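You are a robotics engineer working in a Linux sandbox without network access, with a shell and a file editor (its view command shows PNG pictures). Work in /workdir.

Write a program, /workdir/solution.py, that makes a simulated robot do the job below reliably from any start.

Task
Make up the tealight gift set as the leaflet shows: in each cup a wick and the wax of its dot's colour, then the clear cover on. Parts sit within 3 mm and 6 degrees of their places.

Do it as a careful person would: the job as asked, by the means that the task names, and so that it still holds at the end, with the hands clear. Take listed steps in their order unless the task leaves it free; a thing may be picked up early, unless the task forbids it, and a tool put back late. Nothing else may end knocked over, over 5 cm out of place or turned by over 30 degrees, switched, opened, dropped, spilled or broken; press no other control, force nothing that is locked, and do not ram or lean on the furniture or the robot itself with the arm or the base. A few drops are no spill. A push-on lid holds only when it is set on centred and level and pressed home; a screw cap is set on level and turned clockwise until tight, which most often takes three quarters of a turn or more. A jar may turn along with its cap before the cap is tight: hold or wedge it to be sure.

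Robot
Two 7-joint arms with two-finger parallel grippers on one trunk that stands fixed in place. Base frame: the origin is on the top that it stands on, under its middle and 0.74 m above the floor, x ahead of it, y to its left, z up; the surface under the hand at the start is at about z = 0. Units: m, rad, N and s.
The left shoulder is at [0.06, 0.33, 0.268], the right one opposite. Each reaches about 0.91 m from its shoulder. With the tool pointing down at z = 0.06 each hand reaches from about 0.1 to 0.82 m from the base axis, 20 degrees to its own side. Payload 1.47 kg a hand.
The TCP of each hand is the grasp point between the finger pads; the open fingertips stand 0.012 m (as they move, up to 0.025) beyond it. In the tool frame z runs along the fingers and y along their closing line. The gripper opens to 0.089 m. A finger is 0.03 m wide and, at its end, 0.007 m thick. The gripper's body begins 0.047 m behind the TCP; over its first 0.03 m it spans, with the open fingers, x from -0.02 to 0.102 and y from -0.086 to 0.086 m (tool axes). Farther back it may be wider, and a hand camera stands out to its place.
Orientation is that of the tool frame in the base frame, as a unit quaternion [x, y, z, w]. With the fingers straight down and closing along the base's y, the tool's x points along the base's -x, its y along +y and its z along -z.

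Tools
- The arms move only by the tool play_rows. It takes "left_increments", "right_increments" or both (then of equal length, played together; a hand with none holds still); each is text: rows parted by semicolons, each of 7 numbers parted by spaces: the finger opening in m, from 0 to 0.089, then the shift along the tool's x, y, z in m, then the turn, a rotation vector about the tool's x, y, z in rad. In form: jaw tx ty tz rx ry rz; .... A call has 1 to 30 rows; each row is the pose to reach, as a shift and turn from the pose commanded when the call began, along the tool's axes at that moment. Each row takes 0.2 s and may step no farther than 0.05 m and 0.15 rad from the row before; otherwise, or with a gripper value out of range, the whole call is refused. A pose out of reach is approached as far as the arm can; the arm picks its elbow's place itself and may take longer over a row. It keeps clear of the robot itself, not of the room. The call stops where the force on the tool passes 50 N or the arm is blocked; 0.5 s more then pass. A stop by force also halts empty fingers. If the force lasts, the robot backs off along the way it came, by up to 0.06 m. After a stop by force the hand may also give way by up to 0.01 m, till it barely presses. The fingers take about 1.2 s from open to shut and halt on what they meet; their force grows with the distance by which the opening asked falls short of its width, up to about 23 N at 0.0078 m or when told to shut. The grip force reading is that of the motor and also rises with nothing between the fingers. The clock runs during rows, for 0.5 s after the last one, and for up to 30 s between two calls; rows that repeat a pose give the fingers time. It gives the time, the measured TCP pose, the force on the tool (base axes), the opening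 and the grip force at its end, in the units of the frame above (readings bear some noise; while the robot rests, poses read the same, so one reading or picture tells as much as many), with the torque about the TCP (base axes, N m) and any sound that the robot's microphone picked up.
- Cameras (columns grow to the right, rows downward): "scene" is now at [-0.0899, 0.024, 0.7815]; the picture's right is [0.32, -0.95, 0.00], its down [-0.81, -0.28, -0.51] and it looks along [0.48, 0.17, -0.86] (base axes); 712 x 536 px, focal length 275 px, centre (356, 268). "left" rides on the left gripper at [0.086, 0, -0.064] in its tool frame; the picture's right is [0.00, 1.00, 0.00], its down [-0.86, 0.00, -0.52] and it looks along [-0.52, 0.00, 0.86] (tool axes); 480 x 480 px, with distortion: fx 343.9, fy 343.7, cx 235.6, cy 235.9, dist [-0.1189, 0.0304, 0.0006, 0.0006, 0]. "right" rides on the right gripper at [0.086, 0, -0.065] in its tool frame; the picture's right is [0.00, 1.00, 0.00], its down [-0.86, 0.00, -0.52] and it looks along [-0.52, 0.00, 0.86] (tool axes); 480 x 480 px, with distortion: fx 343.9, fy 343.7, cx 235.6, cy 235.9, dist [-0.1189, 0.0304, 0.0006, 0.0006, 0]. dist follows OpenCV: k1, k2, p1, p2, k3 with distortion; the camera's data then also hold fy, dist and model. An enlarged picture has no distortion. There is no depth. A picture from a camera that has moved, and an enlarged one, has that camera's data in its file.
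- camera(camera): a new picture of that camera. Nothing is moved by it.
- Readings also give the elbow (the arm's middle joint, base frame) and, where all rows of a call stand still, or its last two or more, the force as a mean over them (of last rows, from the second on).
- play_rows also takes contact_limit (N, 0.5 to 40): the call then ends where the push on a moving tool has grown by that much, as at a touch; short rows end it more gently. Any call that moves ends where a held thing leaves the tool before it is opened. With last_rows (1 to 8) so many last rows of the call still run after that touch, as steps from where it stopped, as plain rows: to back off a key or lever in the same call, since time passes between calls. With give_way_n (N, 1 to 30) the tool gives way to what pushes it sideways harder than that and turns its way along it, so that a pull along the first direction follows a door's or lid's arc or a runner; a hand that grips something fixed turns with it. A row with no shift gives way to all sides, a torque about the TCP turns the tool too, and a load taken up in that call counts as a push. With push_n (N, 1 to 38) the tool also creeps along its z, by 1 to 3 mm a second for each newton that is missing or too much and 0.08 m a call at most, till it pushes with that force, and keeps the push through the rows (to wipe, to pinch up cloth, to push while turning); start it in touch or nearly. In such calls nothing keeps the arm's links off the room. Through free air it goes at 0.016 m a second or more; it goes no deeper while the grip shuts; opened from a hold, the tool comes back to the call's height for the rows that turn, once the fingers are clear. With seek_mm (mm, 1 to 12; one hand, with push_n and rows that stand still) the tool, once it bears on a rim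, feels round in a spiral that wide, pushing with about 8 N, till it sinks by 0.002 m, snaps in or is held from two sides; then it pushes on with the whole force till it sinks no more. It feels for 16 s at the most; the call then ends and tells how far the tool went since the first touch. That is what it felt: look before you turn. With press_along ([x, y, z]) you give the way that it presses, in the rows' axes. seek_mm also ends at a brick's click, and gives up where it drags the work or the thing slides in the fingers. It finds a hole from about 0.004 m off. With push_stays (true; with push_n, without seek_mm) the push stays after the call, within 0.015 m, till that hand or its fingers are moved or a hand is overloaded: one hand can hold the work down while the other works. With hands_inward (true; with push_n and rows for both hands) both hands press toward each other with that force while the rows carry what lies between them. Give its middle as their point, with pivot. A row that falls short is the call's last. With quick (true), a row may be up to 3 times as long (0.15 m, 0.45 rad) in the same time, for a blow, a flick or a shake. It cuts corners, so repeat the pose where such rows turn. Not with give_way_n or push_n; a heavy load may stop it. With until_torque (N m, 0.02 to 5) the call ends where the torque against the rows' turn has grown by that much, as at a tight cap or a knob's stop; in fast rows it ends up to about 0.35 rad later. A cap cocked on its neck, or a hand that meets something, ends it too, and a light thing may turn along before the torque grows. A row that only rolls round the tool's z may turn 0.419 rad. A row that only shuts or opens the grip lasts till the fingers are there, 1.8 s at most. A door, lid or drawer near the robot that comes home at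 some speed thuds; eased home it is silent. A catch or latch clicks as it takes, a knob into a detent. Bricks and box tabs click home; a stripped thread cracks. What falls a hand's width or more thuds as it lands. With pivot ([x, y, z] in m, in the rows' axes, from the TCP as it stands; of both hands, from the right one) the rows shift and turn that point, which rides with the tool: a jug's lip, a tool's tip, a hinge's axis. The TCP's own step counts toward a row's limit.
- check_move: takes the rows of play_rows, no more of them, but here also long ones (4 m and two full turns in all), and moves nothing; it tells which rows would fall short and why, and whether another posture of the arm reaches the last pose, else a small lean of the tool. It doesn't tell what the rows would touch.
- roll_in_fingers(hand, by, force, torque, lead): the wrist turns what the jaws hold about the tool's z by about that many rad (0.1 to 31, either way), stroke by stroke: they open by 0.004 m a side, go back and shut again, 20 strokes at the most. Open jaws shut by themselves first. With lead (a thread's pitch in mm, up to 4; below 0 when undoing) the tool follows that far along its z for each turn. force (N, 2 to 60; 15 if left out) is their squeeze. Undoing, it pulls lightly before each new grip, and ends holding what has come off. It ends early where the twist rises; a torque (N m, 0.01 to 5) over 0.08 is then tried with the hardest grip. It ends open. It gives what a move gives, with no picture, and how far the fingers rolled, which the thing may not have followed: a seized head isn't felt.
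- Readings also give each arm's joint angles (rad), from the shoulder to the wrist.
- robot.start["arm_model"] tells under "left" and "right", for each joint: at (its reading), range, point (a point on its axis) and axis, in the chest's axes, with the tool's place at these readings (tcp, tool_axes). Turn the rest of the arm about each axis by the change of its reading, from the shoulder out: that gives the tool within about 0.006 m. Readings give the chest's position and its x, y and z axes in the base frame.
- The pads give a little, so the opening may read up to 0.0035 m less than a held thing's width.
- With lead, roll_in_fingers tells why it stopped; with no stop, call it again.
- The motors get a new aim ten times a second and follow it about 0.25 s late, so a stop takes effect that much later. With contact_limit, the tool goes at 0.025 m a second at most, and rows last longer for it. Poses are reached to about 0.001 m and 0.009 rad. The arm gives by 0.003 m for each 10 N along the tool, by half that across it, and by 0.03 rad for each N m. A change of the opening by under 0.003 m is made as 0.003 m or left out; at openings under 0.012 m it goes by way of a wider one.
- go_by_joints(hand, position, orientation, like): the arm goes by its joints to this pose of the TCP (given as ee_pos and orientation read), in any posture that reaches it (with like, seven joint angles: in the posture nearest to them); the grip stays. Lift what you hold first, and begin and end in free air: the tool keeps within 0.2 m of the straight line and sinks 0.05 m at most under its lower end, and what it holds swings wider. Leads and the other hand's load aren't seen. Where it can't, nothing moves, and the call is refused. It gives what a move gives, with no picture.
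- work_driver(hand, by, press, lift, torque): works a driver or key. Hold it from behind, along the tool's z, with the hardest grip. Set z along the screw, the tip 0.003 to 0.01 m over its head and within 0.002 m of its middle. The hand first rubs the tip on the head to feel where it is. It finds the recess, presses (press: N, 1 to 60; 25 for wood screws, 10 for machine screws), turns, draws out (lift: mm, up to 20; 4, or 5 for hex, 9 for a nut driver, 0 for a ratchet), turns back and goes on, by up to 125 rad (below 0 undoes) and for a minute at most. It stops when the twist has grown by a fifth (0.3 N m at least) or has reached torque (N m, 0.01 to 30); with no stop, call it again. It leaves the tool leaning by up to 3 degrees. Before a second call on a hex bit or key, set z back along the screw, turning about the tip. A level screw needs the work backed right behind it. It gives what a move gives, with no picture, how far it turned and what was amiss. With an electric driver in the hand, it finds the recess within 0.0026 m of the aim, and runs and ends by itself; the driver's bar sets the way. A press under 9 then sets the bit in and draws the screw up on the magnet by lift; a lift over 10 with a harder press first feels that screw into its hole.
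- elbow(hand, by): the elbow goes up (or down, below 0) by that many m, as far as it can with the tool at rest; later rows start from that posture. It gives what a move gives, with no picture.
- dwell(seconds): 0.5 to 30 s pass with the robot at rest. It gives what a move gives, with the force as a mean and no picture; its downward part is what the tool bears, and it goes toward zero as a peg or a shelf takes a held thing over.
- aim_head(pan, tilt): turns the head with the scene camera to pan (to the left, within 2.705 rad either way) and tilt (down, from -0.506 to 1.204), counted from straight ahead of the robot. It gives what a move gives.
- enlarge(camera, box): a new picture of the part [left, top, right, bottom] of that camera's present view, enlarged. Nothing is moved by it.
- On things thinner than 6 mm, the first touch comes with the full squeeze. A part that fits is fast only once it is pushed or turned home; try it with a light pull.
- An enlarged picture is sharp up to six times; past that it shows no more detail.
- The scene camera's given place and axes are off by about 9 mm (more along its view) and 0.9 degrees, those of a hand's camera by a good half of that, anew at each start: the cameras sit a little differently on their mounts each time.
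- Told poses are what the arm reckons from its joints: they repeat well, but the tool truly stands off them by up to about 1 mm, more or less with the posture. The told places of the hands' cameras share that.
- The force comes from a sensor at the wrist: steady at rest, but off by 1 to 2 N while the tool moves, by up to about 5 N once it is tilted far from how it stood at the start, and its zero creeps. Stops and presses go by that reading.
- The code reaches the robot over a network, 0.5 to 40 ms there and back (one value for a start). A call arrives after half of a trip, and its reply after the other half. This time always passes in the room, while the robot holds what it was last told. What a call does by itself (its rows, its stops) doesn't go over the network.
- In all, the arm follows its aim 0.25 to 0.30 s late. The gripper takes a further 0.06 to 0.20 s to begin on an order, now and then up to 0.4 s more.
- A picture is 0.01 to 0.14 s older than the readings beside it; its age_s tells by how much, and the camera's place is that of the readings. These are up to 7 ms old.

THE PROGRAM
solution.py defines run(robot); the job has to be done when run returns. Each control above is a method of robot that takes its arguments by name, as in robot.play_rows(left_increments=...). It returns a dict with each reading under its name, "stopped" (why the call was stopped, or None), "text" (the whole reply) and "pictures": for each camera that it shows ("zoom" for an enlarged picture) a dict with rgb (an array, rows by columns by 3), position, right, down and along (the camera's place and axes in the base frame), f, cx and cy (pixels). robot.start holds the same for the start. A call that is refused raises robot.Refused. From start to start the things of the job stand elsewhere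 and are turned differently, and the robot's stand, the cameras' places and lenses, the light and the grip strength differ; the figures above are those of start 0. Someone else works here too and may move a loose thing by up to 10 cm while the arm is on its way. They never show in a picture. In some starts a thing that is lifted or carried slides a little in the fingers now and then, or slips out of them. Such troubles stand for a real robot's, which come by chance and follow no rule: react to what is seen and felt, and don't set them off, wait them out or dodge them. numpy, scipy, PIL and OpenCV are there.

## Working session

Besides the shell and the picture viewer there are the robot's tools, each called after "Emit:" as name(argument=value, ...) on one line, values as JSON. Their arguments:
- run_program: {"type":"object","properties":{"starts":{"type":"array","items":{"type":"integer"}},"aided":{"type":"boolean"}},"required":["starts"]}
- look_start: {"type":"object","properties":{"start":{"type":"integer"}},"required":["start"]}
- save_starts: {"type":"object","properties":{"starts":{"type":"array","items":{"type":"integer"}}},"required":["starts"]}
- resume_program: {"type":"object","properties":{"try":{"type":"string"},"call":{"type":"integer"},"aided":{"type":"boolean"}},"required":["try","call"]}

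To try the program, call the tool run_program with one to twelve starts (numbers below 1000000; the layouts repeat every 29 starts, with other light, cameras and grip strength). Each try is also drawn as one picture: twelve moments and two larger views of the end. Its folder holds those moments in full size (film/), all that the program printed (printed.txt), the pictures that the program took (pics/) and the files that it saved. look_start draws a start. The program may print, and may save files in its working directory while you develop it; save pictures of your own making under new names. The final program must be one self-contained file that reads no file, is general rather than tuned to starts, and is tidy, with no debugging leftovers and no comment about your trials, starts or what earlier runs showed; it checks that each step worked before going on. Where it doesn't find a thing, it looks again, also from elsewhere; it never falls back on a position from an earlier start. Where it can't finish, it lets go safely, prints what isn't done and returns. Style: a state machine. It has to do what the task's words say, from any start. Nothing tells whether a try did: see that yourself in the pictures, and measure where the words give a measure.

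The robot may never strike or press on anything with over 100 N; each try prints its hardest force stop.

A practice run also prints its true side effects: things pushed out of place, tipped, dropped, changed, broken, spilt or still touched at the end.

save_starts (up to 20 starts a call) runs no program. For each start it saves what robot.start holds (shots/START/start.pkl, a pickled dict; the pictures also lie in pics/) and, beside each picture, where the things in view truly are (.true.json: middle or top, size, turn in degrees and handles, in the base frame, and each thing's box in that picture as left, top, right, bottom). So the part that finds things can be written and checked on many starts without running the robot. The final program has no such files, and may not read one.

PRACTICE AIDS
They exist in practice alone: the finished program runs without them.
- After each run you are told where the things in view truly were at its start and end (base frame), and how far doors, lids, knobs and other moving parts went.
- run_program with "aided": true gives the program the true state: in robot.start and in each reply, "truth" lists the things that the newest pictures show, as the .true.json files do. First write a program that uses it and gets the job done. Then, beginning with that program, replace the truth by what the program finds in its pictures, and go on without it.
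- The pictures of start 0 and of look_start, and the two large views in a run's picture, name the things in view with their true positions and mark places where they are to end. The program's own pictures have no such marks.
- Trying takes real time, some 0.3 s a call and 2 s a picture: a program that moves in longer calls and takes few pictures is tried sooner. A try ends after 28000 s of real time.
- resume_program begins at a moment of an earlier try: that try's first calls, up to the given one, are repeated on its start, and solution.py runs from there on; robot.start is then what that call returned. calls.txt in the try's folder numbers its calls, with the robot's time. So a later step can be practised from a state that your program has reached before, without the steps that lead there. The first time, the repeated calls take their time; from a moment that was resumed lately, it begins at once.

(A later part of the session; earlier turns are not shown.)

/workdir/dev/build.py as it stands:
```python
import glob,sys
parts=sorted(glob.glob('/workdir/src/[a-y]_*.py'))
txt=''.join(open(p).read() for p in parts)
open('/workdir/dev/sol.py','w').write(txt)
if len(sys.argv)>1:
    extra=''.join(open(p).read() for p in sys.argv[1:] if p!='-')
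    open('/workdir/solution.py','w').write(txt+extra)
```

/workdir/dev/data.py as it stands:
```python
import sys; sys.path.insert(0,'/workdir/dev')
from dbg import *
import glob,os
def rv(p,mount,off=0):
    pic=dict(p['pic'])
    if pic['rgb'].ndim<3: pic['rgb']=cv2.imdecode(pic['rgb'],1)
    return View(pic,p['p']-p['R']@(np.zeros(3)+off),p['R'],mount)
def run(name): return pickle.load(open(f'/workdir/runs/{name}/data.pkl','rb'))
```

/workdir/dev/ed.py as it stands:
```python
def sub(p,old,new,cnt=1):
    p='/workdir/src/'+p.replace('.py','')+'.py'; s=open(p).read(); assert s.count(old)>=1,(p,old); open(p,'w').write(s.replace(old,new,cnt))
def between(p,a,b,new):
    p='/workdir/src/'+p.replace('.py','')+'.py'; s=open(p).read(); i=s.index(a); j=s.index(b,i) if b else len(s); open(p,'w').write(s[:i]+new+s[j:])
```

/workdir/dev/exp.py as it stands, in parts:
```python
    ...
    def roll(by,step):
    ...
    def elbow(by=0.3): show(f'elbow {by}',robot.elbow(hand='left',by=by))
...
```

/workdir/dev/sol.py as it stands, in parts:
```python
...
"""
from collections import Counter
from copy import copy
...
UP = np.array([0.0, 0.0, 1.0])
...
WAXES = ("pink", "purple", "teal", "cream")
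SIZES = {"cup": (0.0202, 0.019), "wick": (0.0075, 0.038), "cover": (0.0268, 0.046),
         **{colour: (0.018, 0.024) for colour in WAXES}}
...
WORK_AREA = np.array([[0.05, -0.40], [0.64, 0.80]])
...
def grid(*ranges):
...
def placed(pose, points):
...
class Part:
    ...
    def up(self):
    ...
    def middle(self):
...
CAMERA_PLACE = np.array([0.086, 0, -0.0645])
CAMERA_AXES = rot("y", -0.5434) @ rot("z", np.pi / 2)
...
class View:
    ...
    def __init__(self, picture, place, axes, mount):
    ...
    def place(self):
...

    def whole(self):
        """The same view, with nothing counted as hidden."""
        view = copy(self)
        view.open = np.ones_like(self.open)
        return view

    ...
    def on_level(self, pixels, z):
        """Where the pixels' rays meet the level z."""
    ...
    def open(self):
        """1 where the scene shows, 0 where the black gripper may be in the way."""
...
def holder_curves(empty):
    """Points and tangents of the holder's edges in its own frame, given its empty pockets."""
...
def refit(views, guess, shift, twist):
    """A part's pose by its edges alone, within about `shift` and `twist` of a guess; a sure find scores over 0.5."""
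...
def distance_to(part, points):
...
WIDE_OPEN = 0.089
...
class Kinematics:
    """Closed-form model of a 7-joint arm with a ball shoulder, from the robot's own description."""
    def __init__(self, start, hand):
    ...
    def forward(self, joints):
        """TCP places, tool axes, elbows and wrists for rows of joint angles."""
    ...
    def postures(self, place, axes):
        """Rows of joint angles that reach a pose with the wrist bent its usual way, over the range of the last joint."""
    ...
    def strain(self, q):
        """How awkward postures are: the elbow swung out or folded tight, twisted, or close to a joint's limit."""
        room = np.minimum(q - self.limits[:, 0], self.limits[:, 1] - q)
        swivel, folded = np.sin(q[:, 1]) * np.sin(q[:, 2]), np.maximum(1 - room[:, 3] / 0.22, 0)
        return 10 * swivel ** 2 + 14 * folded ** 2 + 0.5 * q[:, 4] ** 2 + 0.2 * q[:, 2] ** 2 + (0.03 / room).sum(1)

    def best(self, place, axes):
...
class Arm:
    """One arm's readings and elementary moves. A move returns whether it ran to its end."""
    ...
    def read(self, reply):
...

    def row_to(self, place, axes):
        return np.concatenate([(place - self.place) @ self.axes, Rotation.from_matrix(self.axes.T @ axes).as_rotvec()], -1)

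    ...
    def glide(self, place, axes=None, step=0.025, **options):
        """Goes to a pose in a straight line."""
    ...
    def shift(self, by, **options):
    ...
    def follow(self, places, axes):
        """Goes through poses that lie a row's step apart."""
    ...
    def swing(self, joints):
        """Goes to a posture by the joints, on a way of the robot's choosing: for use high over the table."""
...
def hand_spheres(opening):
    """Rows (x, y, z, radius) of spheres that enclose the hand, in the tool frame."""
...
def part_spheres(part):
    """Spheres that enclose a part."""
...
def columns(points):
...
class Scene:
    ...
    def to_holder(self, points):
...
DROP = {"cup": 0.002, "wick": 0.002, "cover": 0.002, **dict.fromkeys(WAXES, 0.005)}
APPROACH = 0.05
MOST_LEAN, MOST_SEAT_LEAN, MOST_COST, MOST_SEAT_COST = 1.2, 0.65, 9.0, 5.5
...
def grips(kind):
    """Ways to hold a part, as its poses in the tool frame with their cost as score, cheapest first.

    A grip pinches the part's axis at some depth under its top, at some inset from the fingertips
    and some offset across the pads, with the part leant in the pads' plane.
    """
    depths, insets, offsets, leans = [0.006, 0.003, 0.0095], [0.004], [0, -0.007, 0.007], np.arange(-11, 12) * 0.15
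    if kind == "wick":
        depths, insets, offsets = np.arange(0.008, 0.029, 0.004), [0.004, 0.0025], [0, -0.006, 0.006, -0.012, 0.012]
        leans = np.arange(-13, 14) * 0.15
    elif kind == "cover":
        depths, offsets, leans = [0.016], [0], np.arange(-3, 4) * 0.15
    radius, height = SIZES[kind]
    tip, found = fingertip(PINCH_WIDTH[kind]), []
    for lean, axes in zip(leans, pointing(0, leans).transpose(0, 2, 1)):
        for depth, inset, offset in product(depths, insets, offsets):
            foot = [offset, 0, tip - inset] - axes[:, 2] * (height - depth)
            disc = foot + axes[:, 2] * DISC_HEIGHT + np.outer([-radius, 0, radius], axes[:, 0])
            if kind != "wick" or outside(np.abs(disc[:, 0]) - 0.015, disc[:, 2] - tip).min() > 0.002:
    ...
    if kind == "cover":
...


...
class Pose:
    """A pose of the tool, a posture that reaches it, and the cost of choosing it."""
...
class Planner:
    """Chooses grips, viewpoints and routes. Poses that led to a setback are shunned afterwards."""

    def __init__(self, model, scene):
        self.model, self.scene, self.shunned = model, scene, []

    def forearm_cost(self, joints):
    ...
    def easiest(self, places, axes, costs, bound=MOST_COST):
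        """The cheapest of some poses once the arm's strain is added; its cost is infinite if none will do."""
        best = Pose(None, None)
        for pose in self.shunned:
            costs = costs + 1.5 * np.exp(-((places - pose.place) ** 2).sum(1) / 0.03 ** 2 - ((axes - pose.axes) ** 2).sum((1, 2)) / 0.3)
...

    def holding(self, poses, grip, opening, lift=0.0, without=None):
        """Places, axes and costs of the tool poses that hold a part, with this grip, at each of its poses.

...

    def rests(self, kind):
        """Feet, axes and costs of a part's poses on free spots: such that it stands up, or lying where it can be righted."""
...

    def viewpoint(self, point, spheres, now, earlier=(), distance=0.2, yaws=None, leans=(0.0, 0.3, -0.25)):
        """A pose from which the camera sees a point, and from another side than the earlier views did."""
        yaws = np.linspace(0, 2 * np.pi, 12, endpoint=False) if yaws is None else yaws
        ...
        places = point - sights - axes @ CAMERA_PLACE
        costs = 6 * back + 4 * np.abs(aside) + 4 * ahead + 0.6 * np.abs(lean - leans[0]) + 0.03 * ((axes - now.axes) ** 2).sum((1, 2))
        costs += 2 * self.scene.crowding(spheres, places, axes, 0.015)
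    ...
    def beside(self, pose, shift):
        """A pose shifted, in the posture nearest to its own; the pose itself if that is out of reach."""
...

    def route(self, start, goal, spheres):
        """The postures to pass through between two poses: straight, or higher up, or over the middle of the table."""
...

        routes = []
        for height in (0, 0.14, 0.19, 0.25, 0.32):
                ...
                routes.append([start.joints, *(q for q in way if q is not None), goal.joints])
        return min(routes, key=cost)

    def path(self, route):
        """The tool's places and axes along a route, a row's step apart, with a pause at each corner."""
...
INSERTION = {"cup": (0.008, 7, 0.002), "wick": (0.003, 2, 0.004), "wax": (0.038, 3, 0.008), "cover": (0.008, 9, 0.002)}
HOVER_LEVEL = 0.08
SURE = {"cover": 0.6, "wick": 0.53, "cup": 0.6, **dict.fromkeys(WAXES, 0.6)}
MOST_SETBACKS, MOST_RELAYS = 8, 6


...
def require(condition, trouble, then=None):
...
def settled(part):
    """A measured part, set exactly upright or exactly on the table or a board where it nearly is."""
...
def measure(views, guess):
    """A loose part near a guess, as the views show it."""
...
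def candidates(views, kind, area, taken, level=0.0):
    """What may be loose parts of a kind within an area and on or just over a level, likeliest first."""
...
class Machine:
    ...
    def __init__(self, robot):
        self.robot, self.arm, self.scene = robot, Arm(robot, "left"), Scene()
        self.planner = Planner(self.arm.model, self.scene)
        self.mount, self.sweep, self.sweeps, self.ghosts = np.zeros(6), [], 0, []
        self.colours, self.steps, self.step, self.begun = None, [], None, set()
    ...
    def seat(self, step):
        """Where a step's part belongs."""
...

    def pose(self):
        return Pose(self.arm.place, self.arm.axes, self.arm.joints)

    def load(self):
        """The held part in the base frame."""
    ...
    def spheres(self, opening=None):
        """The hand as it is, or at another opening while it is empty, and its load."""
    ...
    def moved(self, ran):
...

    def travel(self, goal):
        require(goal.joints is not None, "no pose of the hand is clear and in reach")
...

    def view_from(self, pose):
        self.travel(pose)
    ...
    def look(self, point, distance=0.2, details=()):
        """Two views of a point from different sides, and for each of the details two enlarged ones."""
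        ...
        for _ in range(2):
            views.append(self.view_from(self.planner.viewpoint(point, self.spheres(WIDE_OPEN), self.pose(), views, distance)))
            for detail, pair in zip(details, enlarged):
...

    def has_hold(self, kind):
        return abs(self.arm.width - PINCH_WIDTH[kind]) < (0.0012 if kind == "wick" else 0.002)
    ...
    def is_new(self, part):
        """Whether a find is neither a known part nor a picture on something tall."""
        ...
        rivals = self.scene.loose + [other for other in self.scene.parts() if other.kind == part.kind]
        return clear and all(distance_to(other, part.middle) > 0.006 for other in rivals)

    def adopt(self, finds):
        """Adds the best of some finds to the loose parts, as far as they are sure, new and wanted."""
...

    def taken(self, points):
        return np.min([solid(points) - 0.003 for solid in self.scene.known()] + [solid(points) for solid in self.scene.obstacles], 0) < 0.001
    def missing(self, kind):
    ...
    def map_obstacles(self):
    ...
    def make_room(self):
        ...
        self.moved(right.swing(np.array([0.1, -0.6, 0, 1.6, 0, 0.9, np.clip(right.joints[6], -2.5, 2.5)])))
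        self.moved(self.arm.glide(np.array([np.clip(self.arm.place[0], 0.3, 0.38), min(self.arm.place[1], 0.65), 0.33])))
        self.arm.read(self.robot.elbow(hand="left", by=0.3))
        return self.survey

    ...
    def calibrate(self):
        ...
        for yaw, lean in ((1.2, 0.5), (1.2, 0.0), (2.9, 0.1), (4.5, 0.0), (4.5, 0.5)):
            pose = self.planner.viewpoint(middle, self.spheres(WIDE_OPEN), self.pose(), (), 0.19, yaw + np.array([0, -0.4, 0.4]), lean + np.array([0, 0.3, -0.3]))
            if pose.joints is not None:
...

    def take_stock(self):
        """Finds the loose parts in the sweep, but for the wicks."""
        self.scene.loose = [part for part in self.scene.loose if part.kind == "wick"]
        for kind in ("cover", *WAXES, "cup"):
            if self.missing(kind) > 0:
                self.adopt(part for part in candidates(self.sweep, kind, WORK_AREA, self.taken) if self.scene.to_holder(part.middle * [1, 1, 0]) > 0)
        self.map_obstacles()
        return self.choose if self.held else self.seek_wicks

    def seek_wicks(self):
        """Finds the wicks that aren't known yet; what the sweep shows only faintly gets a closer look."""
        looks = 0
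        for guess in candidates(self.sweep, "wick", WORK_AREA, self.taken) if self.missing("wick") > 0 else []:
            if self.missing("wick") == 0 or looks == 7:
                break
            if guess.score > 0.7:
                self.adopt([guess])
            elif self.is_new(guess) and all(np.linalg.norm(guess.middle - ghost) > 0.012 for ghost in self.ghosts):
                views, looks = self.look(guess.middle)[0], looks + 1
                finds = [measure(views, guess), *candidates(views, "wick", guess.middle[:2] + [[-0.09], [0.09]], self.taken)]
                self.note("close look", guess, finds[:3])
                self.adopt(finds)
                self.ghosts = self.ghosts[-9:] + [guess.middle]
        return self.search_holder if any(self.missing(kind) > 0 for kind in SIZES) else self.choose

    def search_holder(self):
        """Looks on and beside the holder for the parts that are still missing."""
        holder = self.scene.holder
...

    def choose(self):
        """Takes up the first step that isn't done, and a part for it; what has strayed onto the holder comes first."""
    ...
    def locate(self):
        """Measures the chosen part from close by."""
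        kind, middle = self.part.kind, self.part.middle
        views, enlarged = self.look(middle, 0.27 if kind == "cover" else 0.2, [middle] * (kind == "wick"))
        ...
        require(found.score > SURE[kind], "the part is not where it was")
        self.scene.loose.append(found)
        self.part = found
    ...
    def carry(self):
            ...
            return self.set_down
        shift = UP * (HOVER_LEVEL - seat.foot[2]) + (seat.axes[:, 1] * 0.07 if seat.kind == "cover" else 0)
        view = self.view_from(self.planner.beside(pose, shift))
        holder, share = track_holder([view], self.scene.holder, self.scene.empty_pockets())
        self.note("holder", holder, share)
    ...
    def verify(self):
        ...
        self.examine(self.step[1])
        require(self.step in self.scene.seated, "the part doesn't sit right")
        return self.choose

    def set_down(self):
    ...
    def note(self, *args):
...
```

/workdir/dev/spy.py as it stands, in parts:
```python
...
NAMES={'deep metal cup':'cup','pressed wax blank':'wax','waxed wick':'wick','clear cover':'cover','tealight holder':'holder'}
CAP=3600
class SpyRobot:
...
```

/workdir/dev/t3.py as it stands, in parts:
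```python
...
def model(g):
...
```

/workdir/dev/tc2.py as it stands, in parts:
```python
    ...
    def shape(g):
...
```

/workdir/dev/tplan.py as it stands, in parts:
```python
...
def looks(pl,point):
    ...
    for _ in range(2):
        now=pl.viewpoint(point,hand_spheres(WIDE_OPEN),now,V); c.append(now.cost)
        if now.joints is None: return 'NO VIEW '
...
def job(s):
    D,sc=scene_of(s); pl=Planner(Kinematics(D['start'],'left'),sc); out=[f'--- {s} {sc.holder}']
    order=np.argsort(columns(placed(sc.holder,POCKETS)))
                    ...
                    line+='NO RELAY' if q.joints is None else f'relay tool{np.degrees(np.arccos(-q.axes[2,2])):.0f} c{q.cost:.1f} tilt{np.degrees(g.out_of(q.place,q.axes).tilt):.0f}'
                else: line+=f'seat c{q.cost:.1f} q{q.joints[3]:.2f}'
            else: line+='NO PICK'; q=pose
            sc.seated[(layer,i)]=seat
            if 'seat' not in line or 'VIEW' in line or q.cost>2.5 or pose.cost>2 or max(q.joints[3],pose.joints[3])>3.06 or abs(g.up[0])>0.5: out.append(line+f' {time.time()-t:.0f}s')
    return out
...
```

```bash
cd /workdir/dev && cat > e1.py <<'EOF'
from ed import *
sub('b_view','''    def whole(self):''','''    def past(self, solids):
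        """The same view, with all counted as hidden that tall solids hide of the table."""
        view = copy(self)
        pixels = grid(*(np.linspace(2, n - 2, 120) for n in self.size))
        rays = np.array([self.on_level(pixels, z) for z in (0.05, 0.065, 0.085, 0.11, 0.14, 0.18)])
        clear = np.min([solid(rays) for solid in solids], (0, 1)) > 0.003
        view.open = self.open * cv2.resize(np.float32(clear.reshape(120, 120).T), self.open.shape[::-1])
        return view

    def whole(self):''')
sub('k_arm','''        return 10 * swivel ** 2 + 14 * folded ** 2 + 0.5 * q[:, 4] ** 2 + 0.2 * q[:, 2] ** 2 + (0.03 / room).sum(1)
''','''        twist = 0.5 * q[:, 4] ** 2 + 0.2 * q[:, 2] ** 2 + 8 * np.maximum(np.abs(q[:, 6]) - 1.9, 0) ** 2
        return 10 * swivel ** 2 + 14 * folded ** 2 + twist + (0.03 / room).sum(1)
''')
sub('k_arm','''    def row_to(self''','''    def easy_joints(self):
        """The easy posture that reaches the present pose with about the present roll."""
        options = self.model.postures(self.place, self.axes)
        if not len(options):
            return self.joints
        return options[(self.model.strain(options) + 3 * (options[:, 6] - self.joints[6]) ** 2).argmin()]

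    def raise_elbow(self):
        """Brings the elbow up where it has sunk under that of the easy posture."""
        sunk = np.subtract(*self.model.forward([self.easy_joints(), self.joints])[2][:, 2])
        if sunk > 0.025:
            self.read(self.robot.elbow(hand=self.hand, by=float(sunk)))

    def row_to(self''')
sub('l_plan','''    def __init__(self, model, scene):
        self.model, self.scene, self.shunned = model, scene, []
''','''    def __init__(self, arm, scene):
        self.arm, self.model, self.scene, self.shunned = arm, arm.model, scene, []
''')
between('l_plan','''        best = Pose(None, None)
        for pose in self.shunned:''','''    def holding(''','''        best, dislike = Pose(None, None), np.zeros(len(costs))
        for pose in self.shunned:
            dislike += 1.5 * np.exp(-((places - pose.place) ** 2).sum(1) / 0.03 ** 2 - ((axes - pose.axes) ** 2).sum((1, 2)) / 0.3)
        for i in np.argsort(costs + dislike):
            limit = min(bound, best.cost - dislike[i])
            joints, strain = self.model.best(places[i], axes[i]) if costs[i] < limit else (None, np.inf)
            cost = costs[i] + 0.1 * strain
            if cost < limit:
                cost += self.forearm_cost(joints)[0] + 0.06 * abs(joints[6] - self.arm.joints[6])
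            if cost < limit:
                best = Pose(places[i], axes[i], joints, cost + dislike[i])
        return best

''')
sub('l_plan','''    def rests(self, kind):''','''    def hovering(self, pose, seat, grip, spheres):
        """A pose over a seating pose; beside it for the cover, where the camera sees most of the holder past it."""
        lift = UP * (HOVER_LEVEL - seat.foot[2])
        if seat.kind != "cover":
            return self.beside(pose, lift)
        shifts = lift + grid([-0.04, 0, 0.04], [-0.15, -0.12, 0.08, 0.11, 0.14], [0, 0.03]) @ seat.axes.T
        places, axes = pose.place + shifts, np.tile(pose.axes, (len(shifts), 1, 1))
        sights = (placed(self.scene.holder, holder_curves([])[0]) - places[:, None]) @ pose.axes - CAMERA_PLACE
        hidden = distance_to(grip, CAMERA_PLACE + np.multiply.outer(np.linspace(0.1, 0.8, 15), sights)).min(0) < 0.003
        sights = sights @ CAMERA_AXES
        shown = ~hidden & (np.abs(sights[..., :2]).max(2) < 0.68 * sights[..., 2])
        costs = 4 * (1 - shown.mean(1)) + 3 * np.linalg.norm(shifts - lift, axis=1)
        return self.easiest(places, axes, costs + self.scene.crowding(spheres, places, axes, 0.008))

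    def rests(self, kind):''')
sub('l_plan','''        depths, offsets, leans = [0.016], [0], np.arange(-3, 4) * 0.15''','''        depths, offsets, leans = [0.016], [0], np.arange(-1, 4) * 0.15''')
sub('l_plan','''APPROACH = 0.05''','''APPROACH, HOVER_LEVEL = 0.05, 0.08''')
sub('m_machine','''HOVER_LEVEL = 0.08
''','')
between('l_plan','''    def viewpoint(''','''        """A pose from which''','''    def viewpoint(self, point, spheres, earlier=(), distance=0.2, yaws=None, leans=(0.0, 0.3, -0.25)):
''')
sub('l_plan','''0.03 * ((axes - now.axes) ** 2).sum((1, 2))''','''0.02 * ((axes - self.arm.axes) ** 2).sum((1, 2))''')
between('l_plan','''    def route(self''','''        routes = []''','''    def route(self, goal, spheres):
        """The postures to pass through to a pose: straight, or higher up, or over the middle of the table; None if none is clear."""
        def rating(route):
            steps = np.vstack([np.linspace(a, b, int(np.abs(b - a).max() / 0.05) + 3) for a, b in zip(route, route[1:])])
            crowding = self.scene.crowding(spheres, *self.model.forward(steps)[:2], 0.012) + self.forearm_cost(steps)
            if crowding.max() > max(crowding[0], crowding[-1]) + MOST_COST:
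                return np.inf
            return np.sum(crowding[1:] * np.abs(np.diff(steps, axis=0)).max(1)) * 10 + crowding.max() + 0.3 * len(route)

        start = Pose(self.arm.place, self.arm.axes, self.arm.easy_joints())
''')
sub('l_plan','''        return min(routes, key=cost)''','''        ratings = [rating(route) for route in routes]
        return routes[np.argmin(ratings)] if np.isfinite(min(ratings)) else None''')
sub('m_machine','Planner(self.arm.model, self.scene)','Planner(self.arm, self.scene)')
sub('m_machine','''    def pose(self):
        return Pose(self.arm.place, self.arm.axes, self.arm.joints)

''','')
between('m_machine','''    def travel(self, goal):''','''    def view_from(''','''    def rise(self):
        """Lifts the hand high over the middle of the table."""
        arm = self.arm
        self.moved(arm.shift(UP * max(0.2 - arm.place[2], 0)))
        self.moved(arm.glide(np.array([np.clip(arm.place[0], 0.3, 0.36), min(arm.place[1], 0.65), 0.33])))
        arm.raise_elbow()

    def travel(self, goal):
        """Takes the hand to a pose on a clear way, after easing the arm where it has wound itself up."""
        require(goal.joints is not None, "no pose of the hand is clear and in reach")
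        self.goal = goal
        self.arm.raise_elbow()
        if abs(self.arm.joints[2]) > TWISTED:
            self.note("twisted", self.arm.joints)
            self.rise()
            self.moved(self.arm.swing(self.arm.easy_joints()))
        route = self.planner.route(goal, self.spheres())
        if route is None:
            self.note("no route", self.arm.place, goal.place)
            self.rise()
            route = self.planner.route(goal, self.spheres())
        require(route is not None, "there is no clear way")
        self.moved(self.arm.follow(*self.planner.path(route)))
        self.arm.raise_elbow()
        require(not self.held or self.has_hold(self.held.kind), "the part slipped out")

''')
sub('m_machine','''MOST_SETBACKS, MOST_RELAYS = 8, 6''','''MOST_SETBACKS, MOST_RELAYS = 8, 6
TWISTED = 1.75''')
sub('m_machine','self.spheres(WIDE_OPEN), self.pose(), views, distance)','self.spheres(WIDE_OPEN), views, distance)')
sub('m_machine','self.spheres(WIDE_OPEN), self.pose(), (), 0.19','self.spheres(WIDE_OPEN), (), 0.19')
sub('m_machine','''        self.moved(self.arm.glide(np.array([np.clip(self.arm.place[0], 0.3, 0.38), min(self.arm.place[1], 0.65), 0.33])))
        self.arm.read(self.robot.elbow(hand="left", by=0.3))
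''','''        self.rise()
''')
sub('m_machine','''        shift = UP * (HOVER_LEVEL - seat.foot[2]) + (seat.axes[:, 1] * 0.07 if seat.kind == "cover" else 0)
        view = self.view_from(self.planner.beside(pose, shift))
''','''        view = self.view_from(self.planner.hovering(pose, seat, self.held, self.spheres()))
''')
sub('m_machine','''        require(self.step in self.scene.seated, "the part doesn't sit right")
''','''        require(self.step in self.scene.seated, "the part doesn't sit right")
        self.planner.shunned.clear()
''')
sub('m_machine','''    def has_hold(self, kind):''','''    def closely(self, guess):
        """A loose part near a guess as two views from close by show it, and those views."""
        details = [guess.middle] * (guess.kind == "wick")
        views, enlarged = self.look(guess.middle, 0.27 if guess.kind == "cover" else 0.2, details)
        found = measure(views, guess)
        for pair in enlarged:
            found = settled(refit(pair, measure(pair, found), 0.002, 0.08))
        return found, views

    def has_hold(self, kind):''')
sub('m_machine','''        return clear and all(distance_to(other, part.middle) > 0.006 for other in rivals)
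''','''        core = np.linspace(part.foot, part.top, 20)
        return clear and all(distance_to(other, part.middle) > 0.006 and distance_to(other, core).min() > 0 for other in rivals)
''')
sub('m_machine','''    def taken(self, points):''','''    def confirm(self, guesses, looks):
        """Looks closely at the likeliest guesses at missing parts, and round them for wicks; adopts what proves true."""
        while guesses and looks:
            guesses.sort(key=lambda part: part.score)
            guess = guesses.pop()
            fresh = self.is_new(guess) and all(np.linalg.norm(guess.middle - seen) > 0.012 for seen in self.looked_at)
            if fresh and guess.score > FAINT and self.missing(guess.kind) > 0:
                (found, views), looks = self.closely(guess), looks - 1
                self.note("close look", guess, found)
                self.looked_at.append(guess.middle)
                self.adopt([found])
                guesses += self.wicks_in(views, guess.middle[:2] + [[-0.09], [0.09]])

    def wicks_in(self, views, area):
        if self.missing("wick") <= 0:
            return []
        return candidates([view.past(self.scene.obstacles) for view in views], "wick", area, self.taken)

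    def taken(self, points):''')
sub('m_machine','''self.mount, self.sweep, self.sweeps, self.ghosts = np.zeros(6), [], 0, []''','''self.mount, self.sweep, self.sweeps, self.looked_at = np.zeros(6), [], 0, deque(maxlen=10)''')
sub('a_head','from collections import Counter','from collections import Counter, deque')
sub('m_machine','''MOST_SETBACKS, MOST''','''PLAIN_WICK, FAINT = 0.7, 0.3
MOST_SETBACKS, MOST''')
between('m_machine','''    def take_stock(self):''','''    def choose(self):''','''    def take_stock(self):
        """Finds the loose parts in the sweep; what it shows only faintly gets a closer look."""
        self.scene.loose, guesses = [part for part in self.scene.loose if part.kind == "wick"], []
        for kind in ("cover", *WAXES, "cup"):
            if self.missing(kind) > 0:
                guesses += [part for part in candidates(self.sweep, kind, WORK_AREA, self.taken)
                            if self.scene.to_holder(part.middle * [1, 1, 0]) > 0]
                self.adopt(part for part in guesses if part.kind == kind)
        self.map_obstacles()
        if self.held:
            return self.choose
        guesses += self.wicks_in(self.sweep, WORK_AREA)
        self.adopt(part for part in guesses if part.score > PLAIN_WICK)
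        self.confirm(guesses, 7)
        return self.search_holder if any(self.missing(kind) > 0 for kind in SIZES) else self.choose

    def search_holder(self):
        """Looks on and beside the holder for the parts that are still missing."""
        holder = self.scene.holder
        views = [view for x in (-0.05, 0.05) for view in self.look(placed(holder, [x, 0, 0.03]), 0.22)[0]]
        guesses = [part for kind in SIZES if self.missing(kind) > 0 for level in (0, 0.016, 0.028, 0.04)
                   for part in candidates(views, kind, holder[:2] + [[-0.14], [0.14]], lambda points: columns(points) < 0, level)]
        self.note("on holder", sorted(guesses, key=lambda part: -part.score)[:4])
        self.confirm([part for part in guesses if part.score > 0.5], 3)
        return self.choose

''')
between('m_machine','''        kind, middle = self.part.kind, self.part.middle''','''        self.scene.loose.append(found)''','''        found = self.closely(self.part)[0]
        self.scene.loose.remove(self.part)
        self.note("located", found)
        require(found.score > SURE[found.kind], "the part is not where it was")
''')
sub('m_machine','"wick": 0.53','"wick": 0.55')
EOF
python3 e1.py && python3 build.py; python3 t146.py
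```

```text
0.4088573455810547
[0.2937 0.4745 0.0186] 46.0 0.8
[0.2936 0.475  0.0184] 47.0 0.79
[0.2937 0.4756 0.0181] 49.0 0.79
[0.4662 0.295  0.0043] 99.0 0.76
[0.2509 0.4773 0.0199] 35.0 0.76
[0.2508 0.4785 0.0194] 40.0 0.76
[0.4302 0.4387 0.028 ] 0.0 0.68
[ 0.4655 -0.3361  0.0154] 63.0 0.46
[ 0.2455 -0.3276  0.0291] 32.0 0.43
0.23018431663513184
[0.2938 0.4743 0.0185] 47.0 0.77
[0.2938 0.4746 0.0184] 47.0 0.77
[0.4664 0.2945 0.0057] 95.0 0.75
[0.4663 0.2946 0.0054] 96.0 0.75
[0.4296 0.4386 0.028 ] 0.0 0.72
[0.2513 0.477  0.0198] 36.0 0.72
[0.2512 0.4765 0.0199] 34.0 0.72
[ 0.3094 -0.3304  0.0265] 53.0 0.41
[ 0.3132 -0.3304  0.028 ] 43.0 0.41
0.21017742156982422
[0.2939 0.4745 0.0189] 44.0 0.77
[0.2939 0.4747 0.0188] 44.0 0.77
[0.4665 0.2949 0.0056] 96.0 0.77
[0.2941 0.4733 0.0193] 41.0 0.75
[0.4661 0.2946 0.0051] 97.0 0.74
[0.2514 0.4772 0.0199] 35.0 0.74
[0.2516 0.4772 0.0198] 36.0 0.73
[0.2513 0.4771 0.0199] 35.0 0.73
[ 0.4332 -0.2072  0.0253] 58.0 0.53
0.2951185703277588
[0.2939 0.4739 0.0189] 44.0 0.76
[0.2517 0.4765 0.0201] 32.0 0.73
[0.2941 0.4742 0.0191] 42.0 0.73
[0.2511 0.4782 0.0194] 39.0 0.72
[ 0.4356 -0.2111  0.0119] 108.0 0.44
[ 0.4352 -0.2105  0.0147] 104.0 0.43
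[ 0.4361 -0.1917  0.0113] 78.0 0.43
[ 0.4329 -0.1879  0.023 ] 68.0 0.43
[ 0.4356 -0.2194  0.0118] 76.0 0.39
```

```bash
cd /workdir && python3 - <<'EOF'
s=open('dev/tplan.py').read()
s=s.replace("now=pl.viewpoint(point,hand_spheres(WIDE_OPEN),now,V)","now=pl.viewpoint(point,hand_spheres(WIDE_OPEN),V)")
s=s.replace("pl=Planner(Kinematics(D['start'],'left'),sc)","pl=Planner(Arm(type('R',(),dict(start=D['start'])),'left'),sc); pl.arm.joints[6]=0")
s=s.replace("else: line+=f'seat c{q.cost:.1f} q{q.joints[3]:.2f}'","""else:
                    line+=f'seat c{q.cost:.1f} q{q.joints[3]:.2f}'
                    if k=='cover':
                        hv=pl.hovering(q,sw,g,np.vstack([hand_spheres(0.053),part_spheres(g)])); line+=f' VIEW hover {((hv.place-q.place)@sw.axes).round(2)} c{hv.cost:.1f}'""")
open('dev/tplan.py','w').write(s)
EOF
timeout 560 python3 dev/tplan.py 1 10 11 13 21 24 27 28 2>&1 | cut -c1-170
```

```text
--- 1 [ 0.25  0.13 -0.1   0.  ]
wick [250 478  20] t36 pick tool7 c1.3 q3.05 lean-43 top[-20.  11.] relay tool35 c0.4 tilt8 6s
wick [293 473  18] t50 pick tool11 c0.8 q2.98 lean-60 top[-19.  16.] relay tool44 c0.8 tilt16 6s
wick [462 293  12] t106 pick tool15 c0.6 q2.48 lean-112 top[-14.  31.] relay tool13 c4.4 tilt99 6s
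cover [ 401 -185   32] t0 pick tool0 c0.0 q1.56 lean0 top[0. 2.] seat c0.2 q2.92 VIEW hover [ 0.04 -0.12  0.06] c1.2 0s
--- 10 [0.19 0.19 2.91 0.  ]
cup [166 378  17] t24 pick tool36 c0.6 q2.99 lean-34 top[ 5. 17.] seat c0.8 q2.46 2s
wick [253 624  18] t47 pick tool13 c1.0 q2.81 lean-60 top[-19.  16.] relay tool44 c0.9 tilt16 5s
cover [350 -26  32] t0 pick tool9 c0.2 q2.38 lean-9 top[-2.  2.] seat c0.6 q3.05 VIEW hover [-0.04 -0.15  0.09] c1.6 0s
--- 11 [ 0.25  0.24 -1.47  0.  ]
cover [340  47  32] t0 pick tool9 c0.2 q2.60 lean-9 top[-2.  2.] seat c0.5 q3.03 VIEW hover [0.04 0.08 0.09] c1.9 0s
--- 13 [0.21 0.19 0.31 0.  ]
cup [170 346  19] t0 pick tool34 c0.4 q2.96 lean-34 top[ 5. 17.] seat c0.7 q2.85 2s
wick [257 573  18] t49 pick tool12 c1.1 q2.89 lean-60 top[-19.  16.] relay tool44 c0.8 tilt16 6s
wick [164 571  15] t65 pick tool40 c1.5 q2.81 lean-60 top[-19.  16.] relay tool44 c0.8 tilt16 5s
cover [350 -77  32] t0 pick tool9 c0.1 q1.97 lean-9 top[-2.  2.] seat c0.6 q3.05 VIEW hover [ 0.04 -0.15  0.09] c1.6 0s
--- 21 [0.25 0.29 0.04 0.  ]
wick [130 605   5] t98 pick tool55 c2.3 q2.86 lean-43 top[-20.  13.] relay tool35 c0.4 tilt8 6s
cover [351 -35  32] t0 pick tool9 c0.1 q2.12 lean-9 top[-2.  2.] seat c0.5 q3.04 VIEW hover [ 0.04 -0.15  0.09] c1.6 0s
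--- 24 [ 0.32  0.29 -3.08  0.  ]
wick [211 628  19] t40 pick tool10 c1.0 q2.83 lean-43 top[-20.  11.] relay tool35 c0.4 tilt8 7s
wick [375 622   5] t96 pick tool16 c6.2 q2.54 lean-112 top[-14.  32.] relay tool13 c4.2 tilt99 4s
cover [401 -35  32] t0 pick tool0 c0.3 q2.11 lean0 top[0. 2.] seat c0.1 q2.95 VIEW hover [-0.04 -0.12  0.06] c1.1 0s
/workdir/dev/tplan.py:51: RuntimeWarning: invalid value encountered in arccos
  line+=f'pick tool{np.degrees(np.arccos(-pose.axes[2,2])):.0f} c{pose.cost:.1f} q{pose.joints[3]:.2f} {gdesc(g)} top{(g.top[::2]*1000).round()} '
/workdir/dev/tplan.py:51: RuntimeWarning: invalid value encountered in arccos
  line+=f'pick tool{np.degrees(np.arccos(-pose.axes[2,2])):.0f} c{pose.cost:.1f} q{pose.joints[3]:.2f} {gdesc(g)} top{(g.top[::2]*1000).round()} '
--- 27 [ 0.28  0.27 -0.3   0.  ]
cover [401 -35  32] t0 pick tool9 c0.1 q1.99 lean-9 top[-2.  2.] seat c0.2 q2.95 VIEW hover [ 0.04 -0.15  0.09] c1.6 0s
--- 28 [0.25 0.04 3.06 0.  ]
wick [239 473  19] t44 pick tool13 c0.7 q2.99 lean-52 top[-18.  15.] relay tool44 c0.6 tilt8 5s
cover [ 397 -175   32] t0 pick tool0 c0.1 q1.62 lean0 top[0. 2.] seat c0.3 q2.70 VIEW hover [ 0.04 -0.12  0.06] c1.5 0s
```

```bash
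cd /workdir && sed -i 's/^CAP=3600/CAP=3000/' dev/spy.py && python3 dev/build.py dev/spy.py
```

```text
(no output)
```

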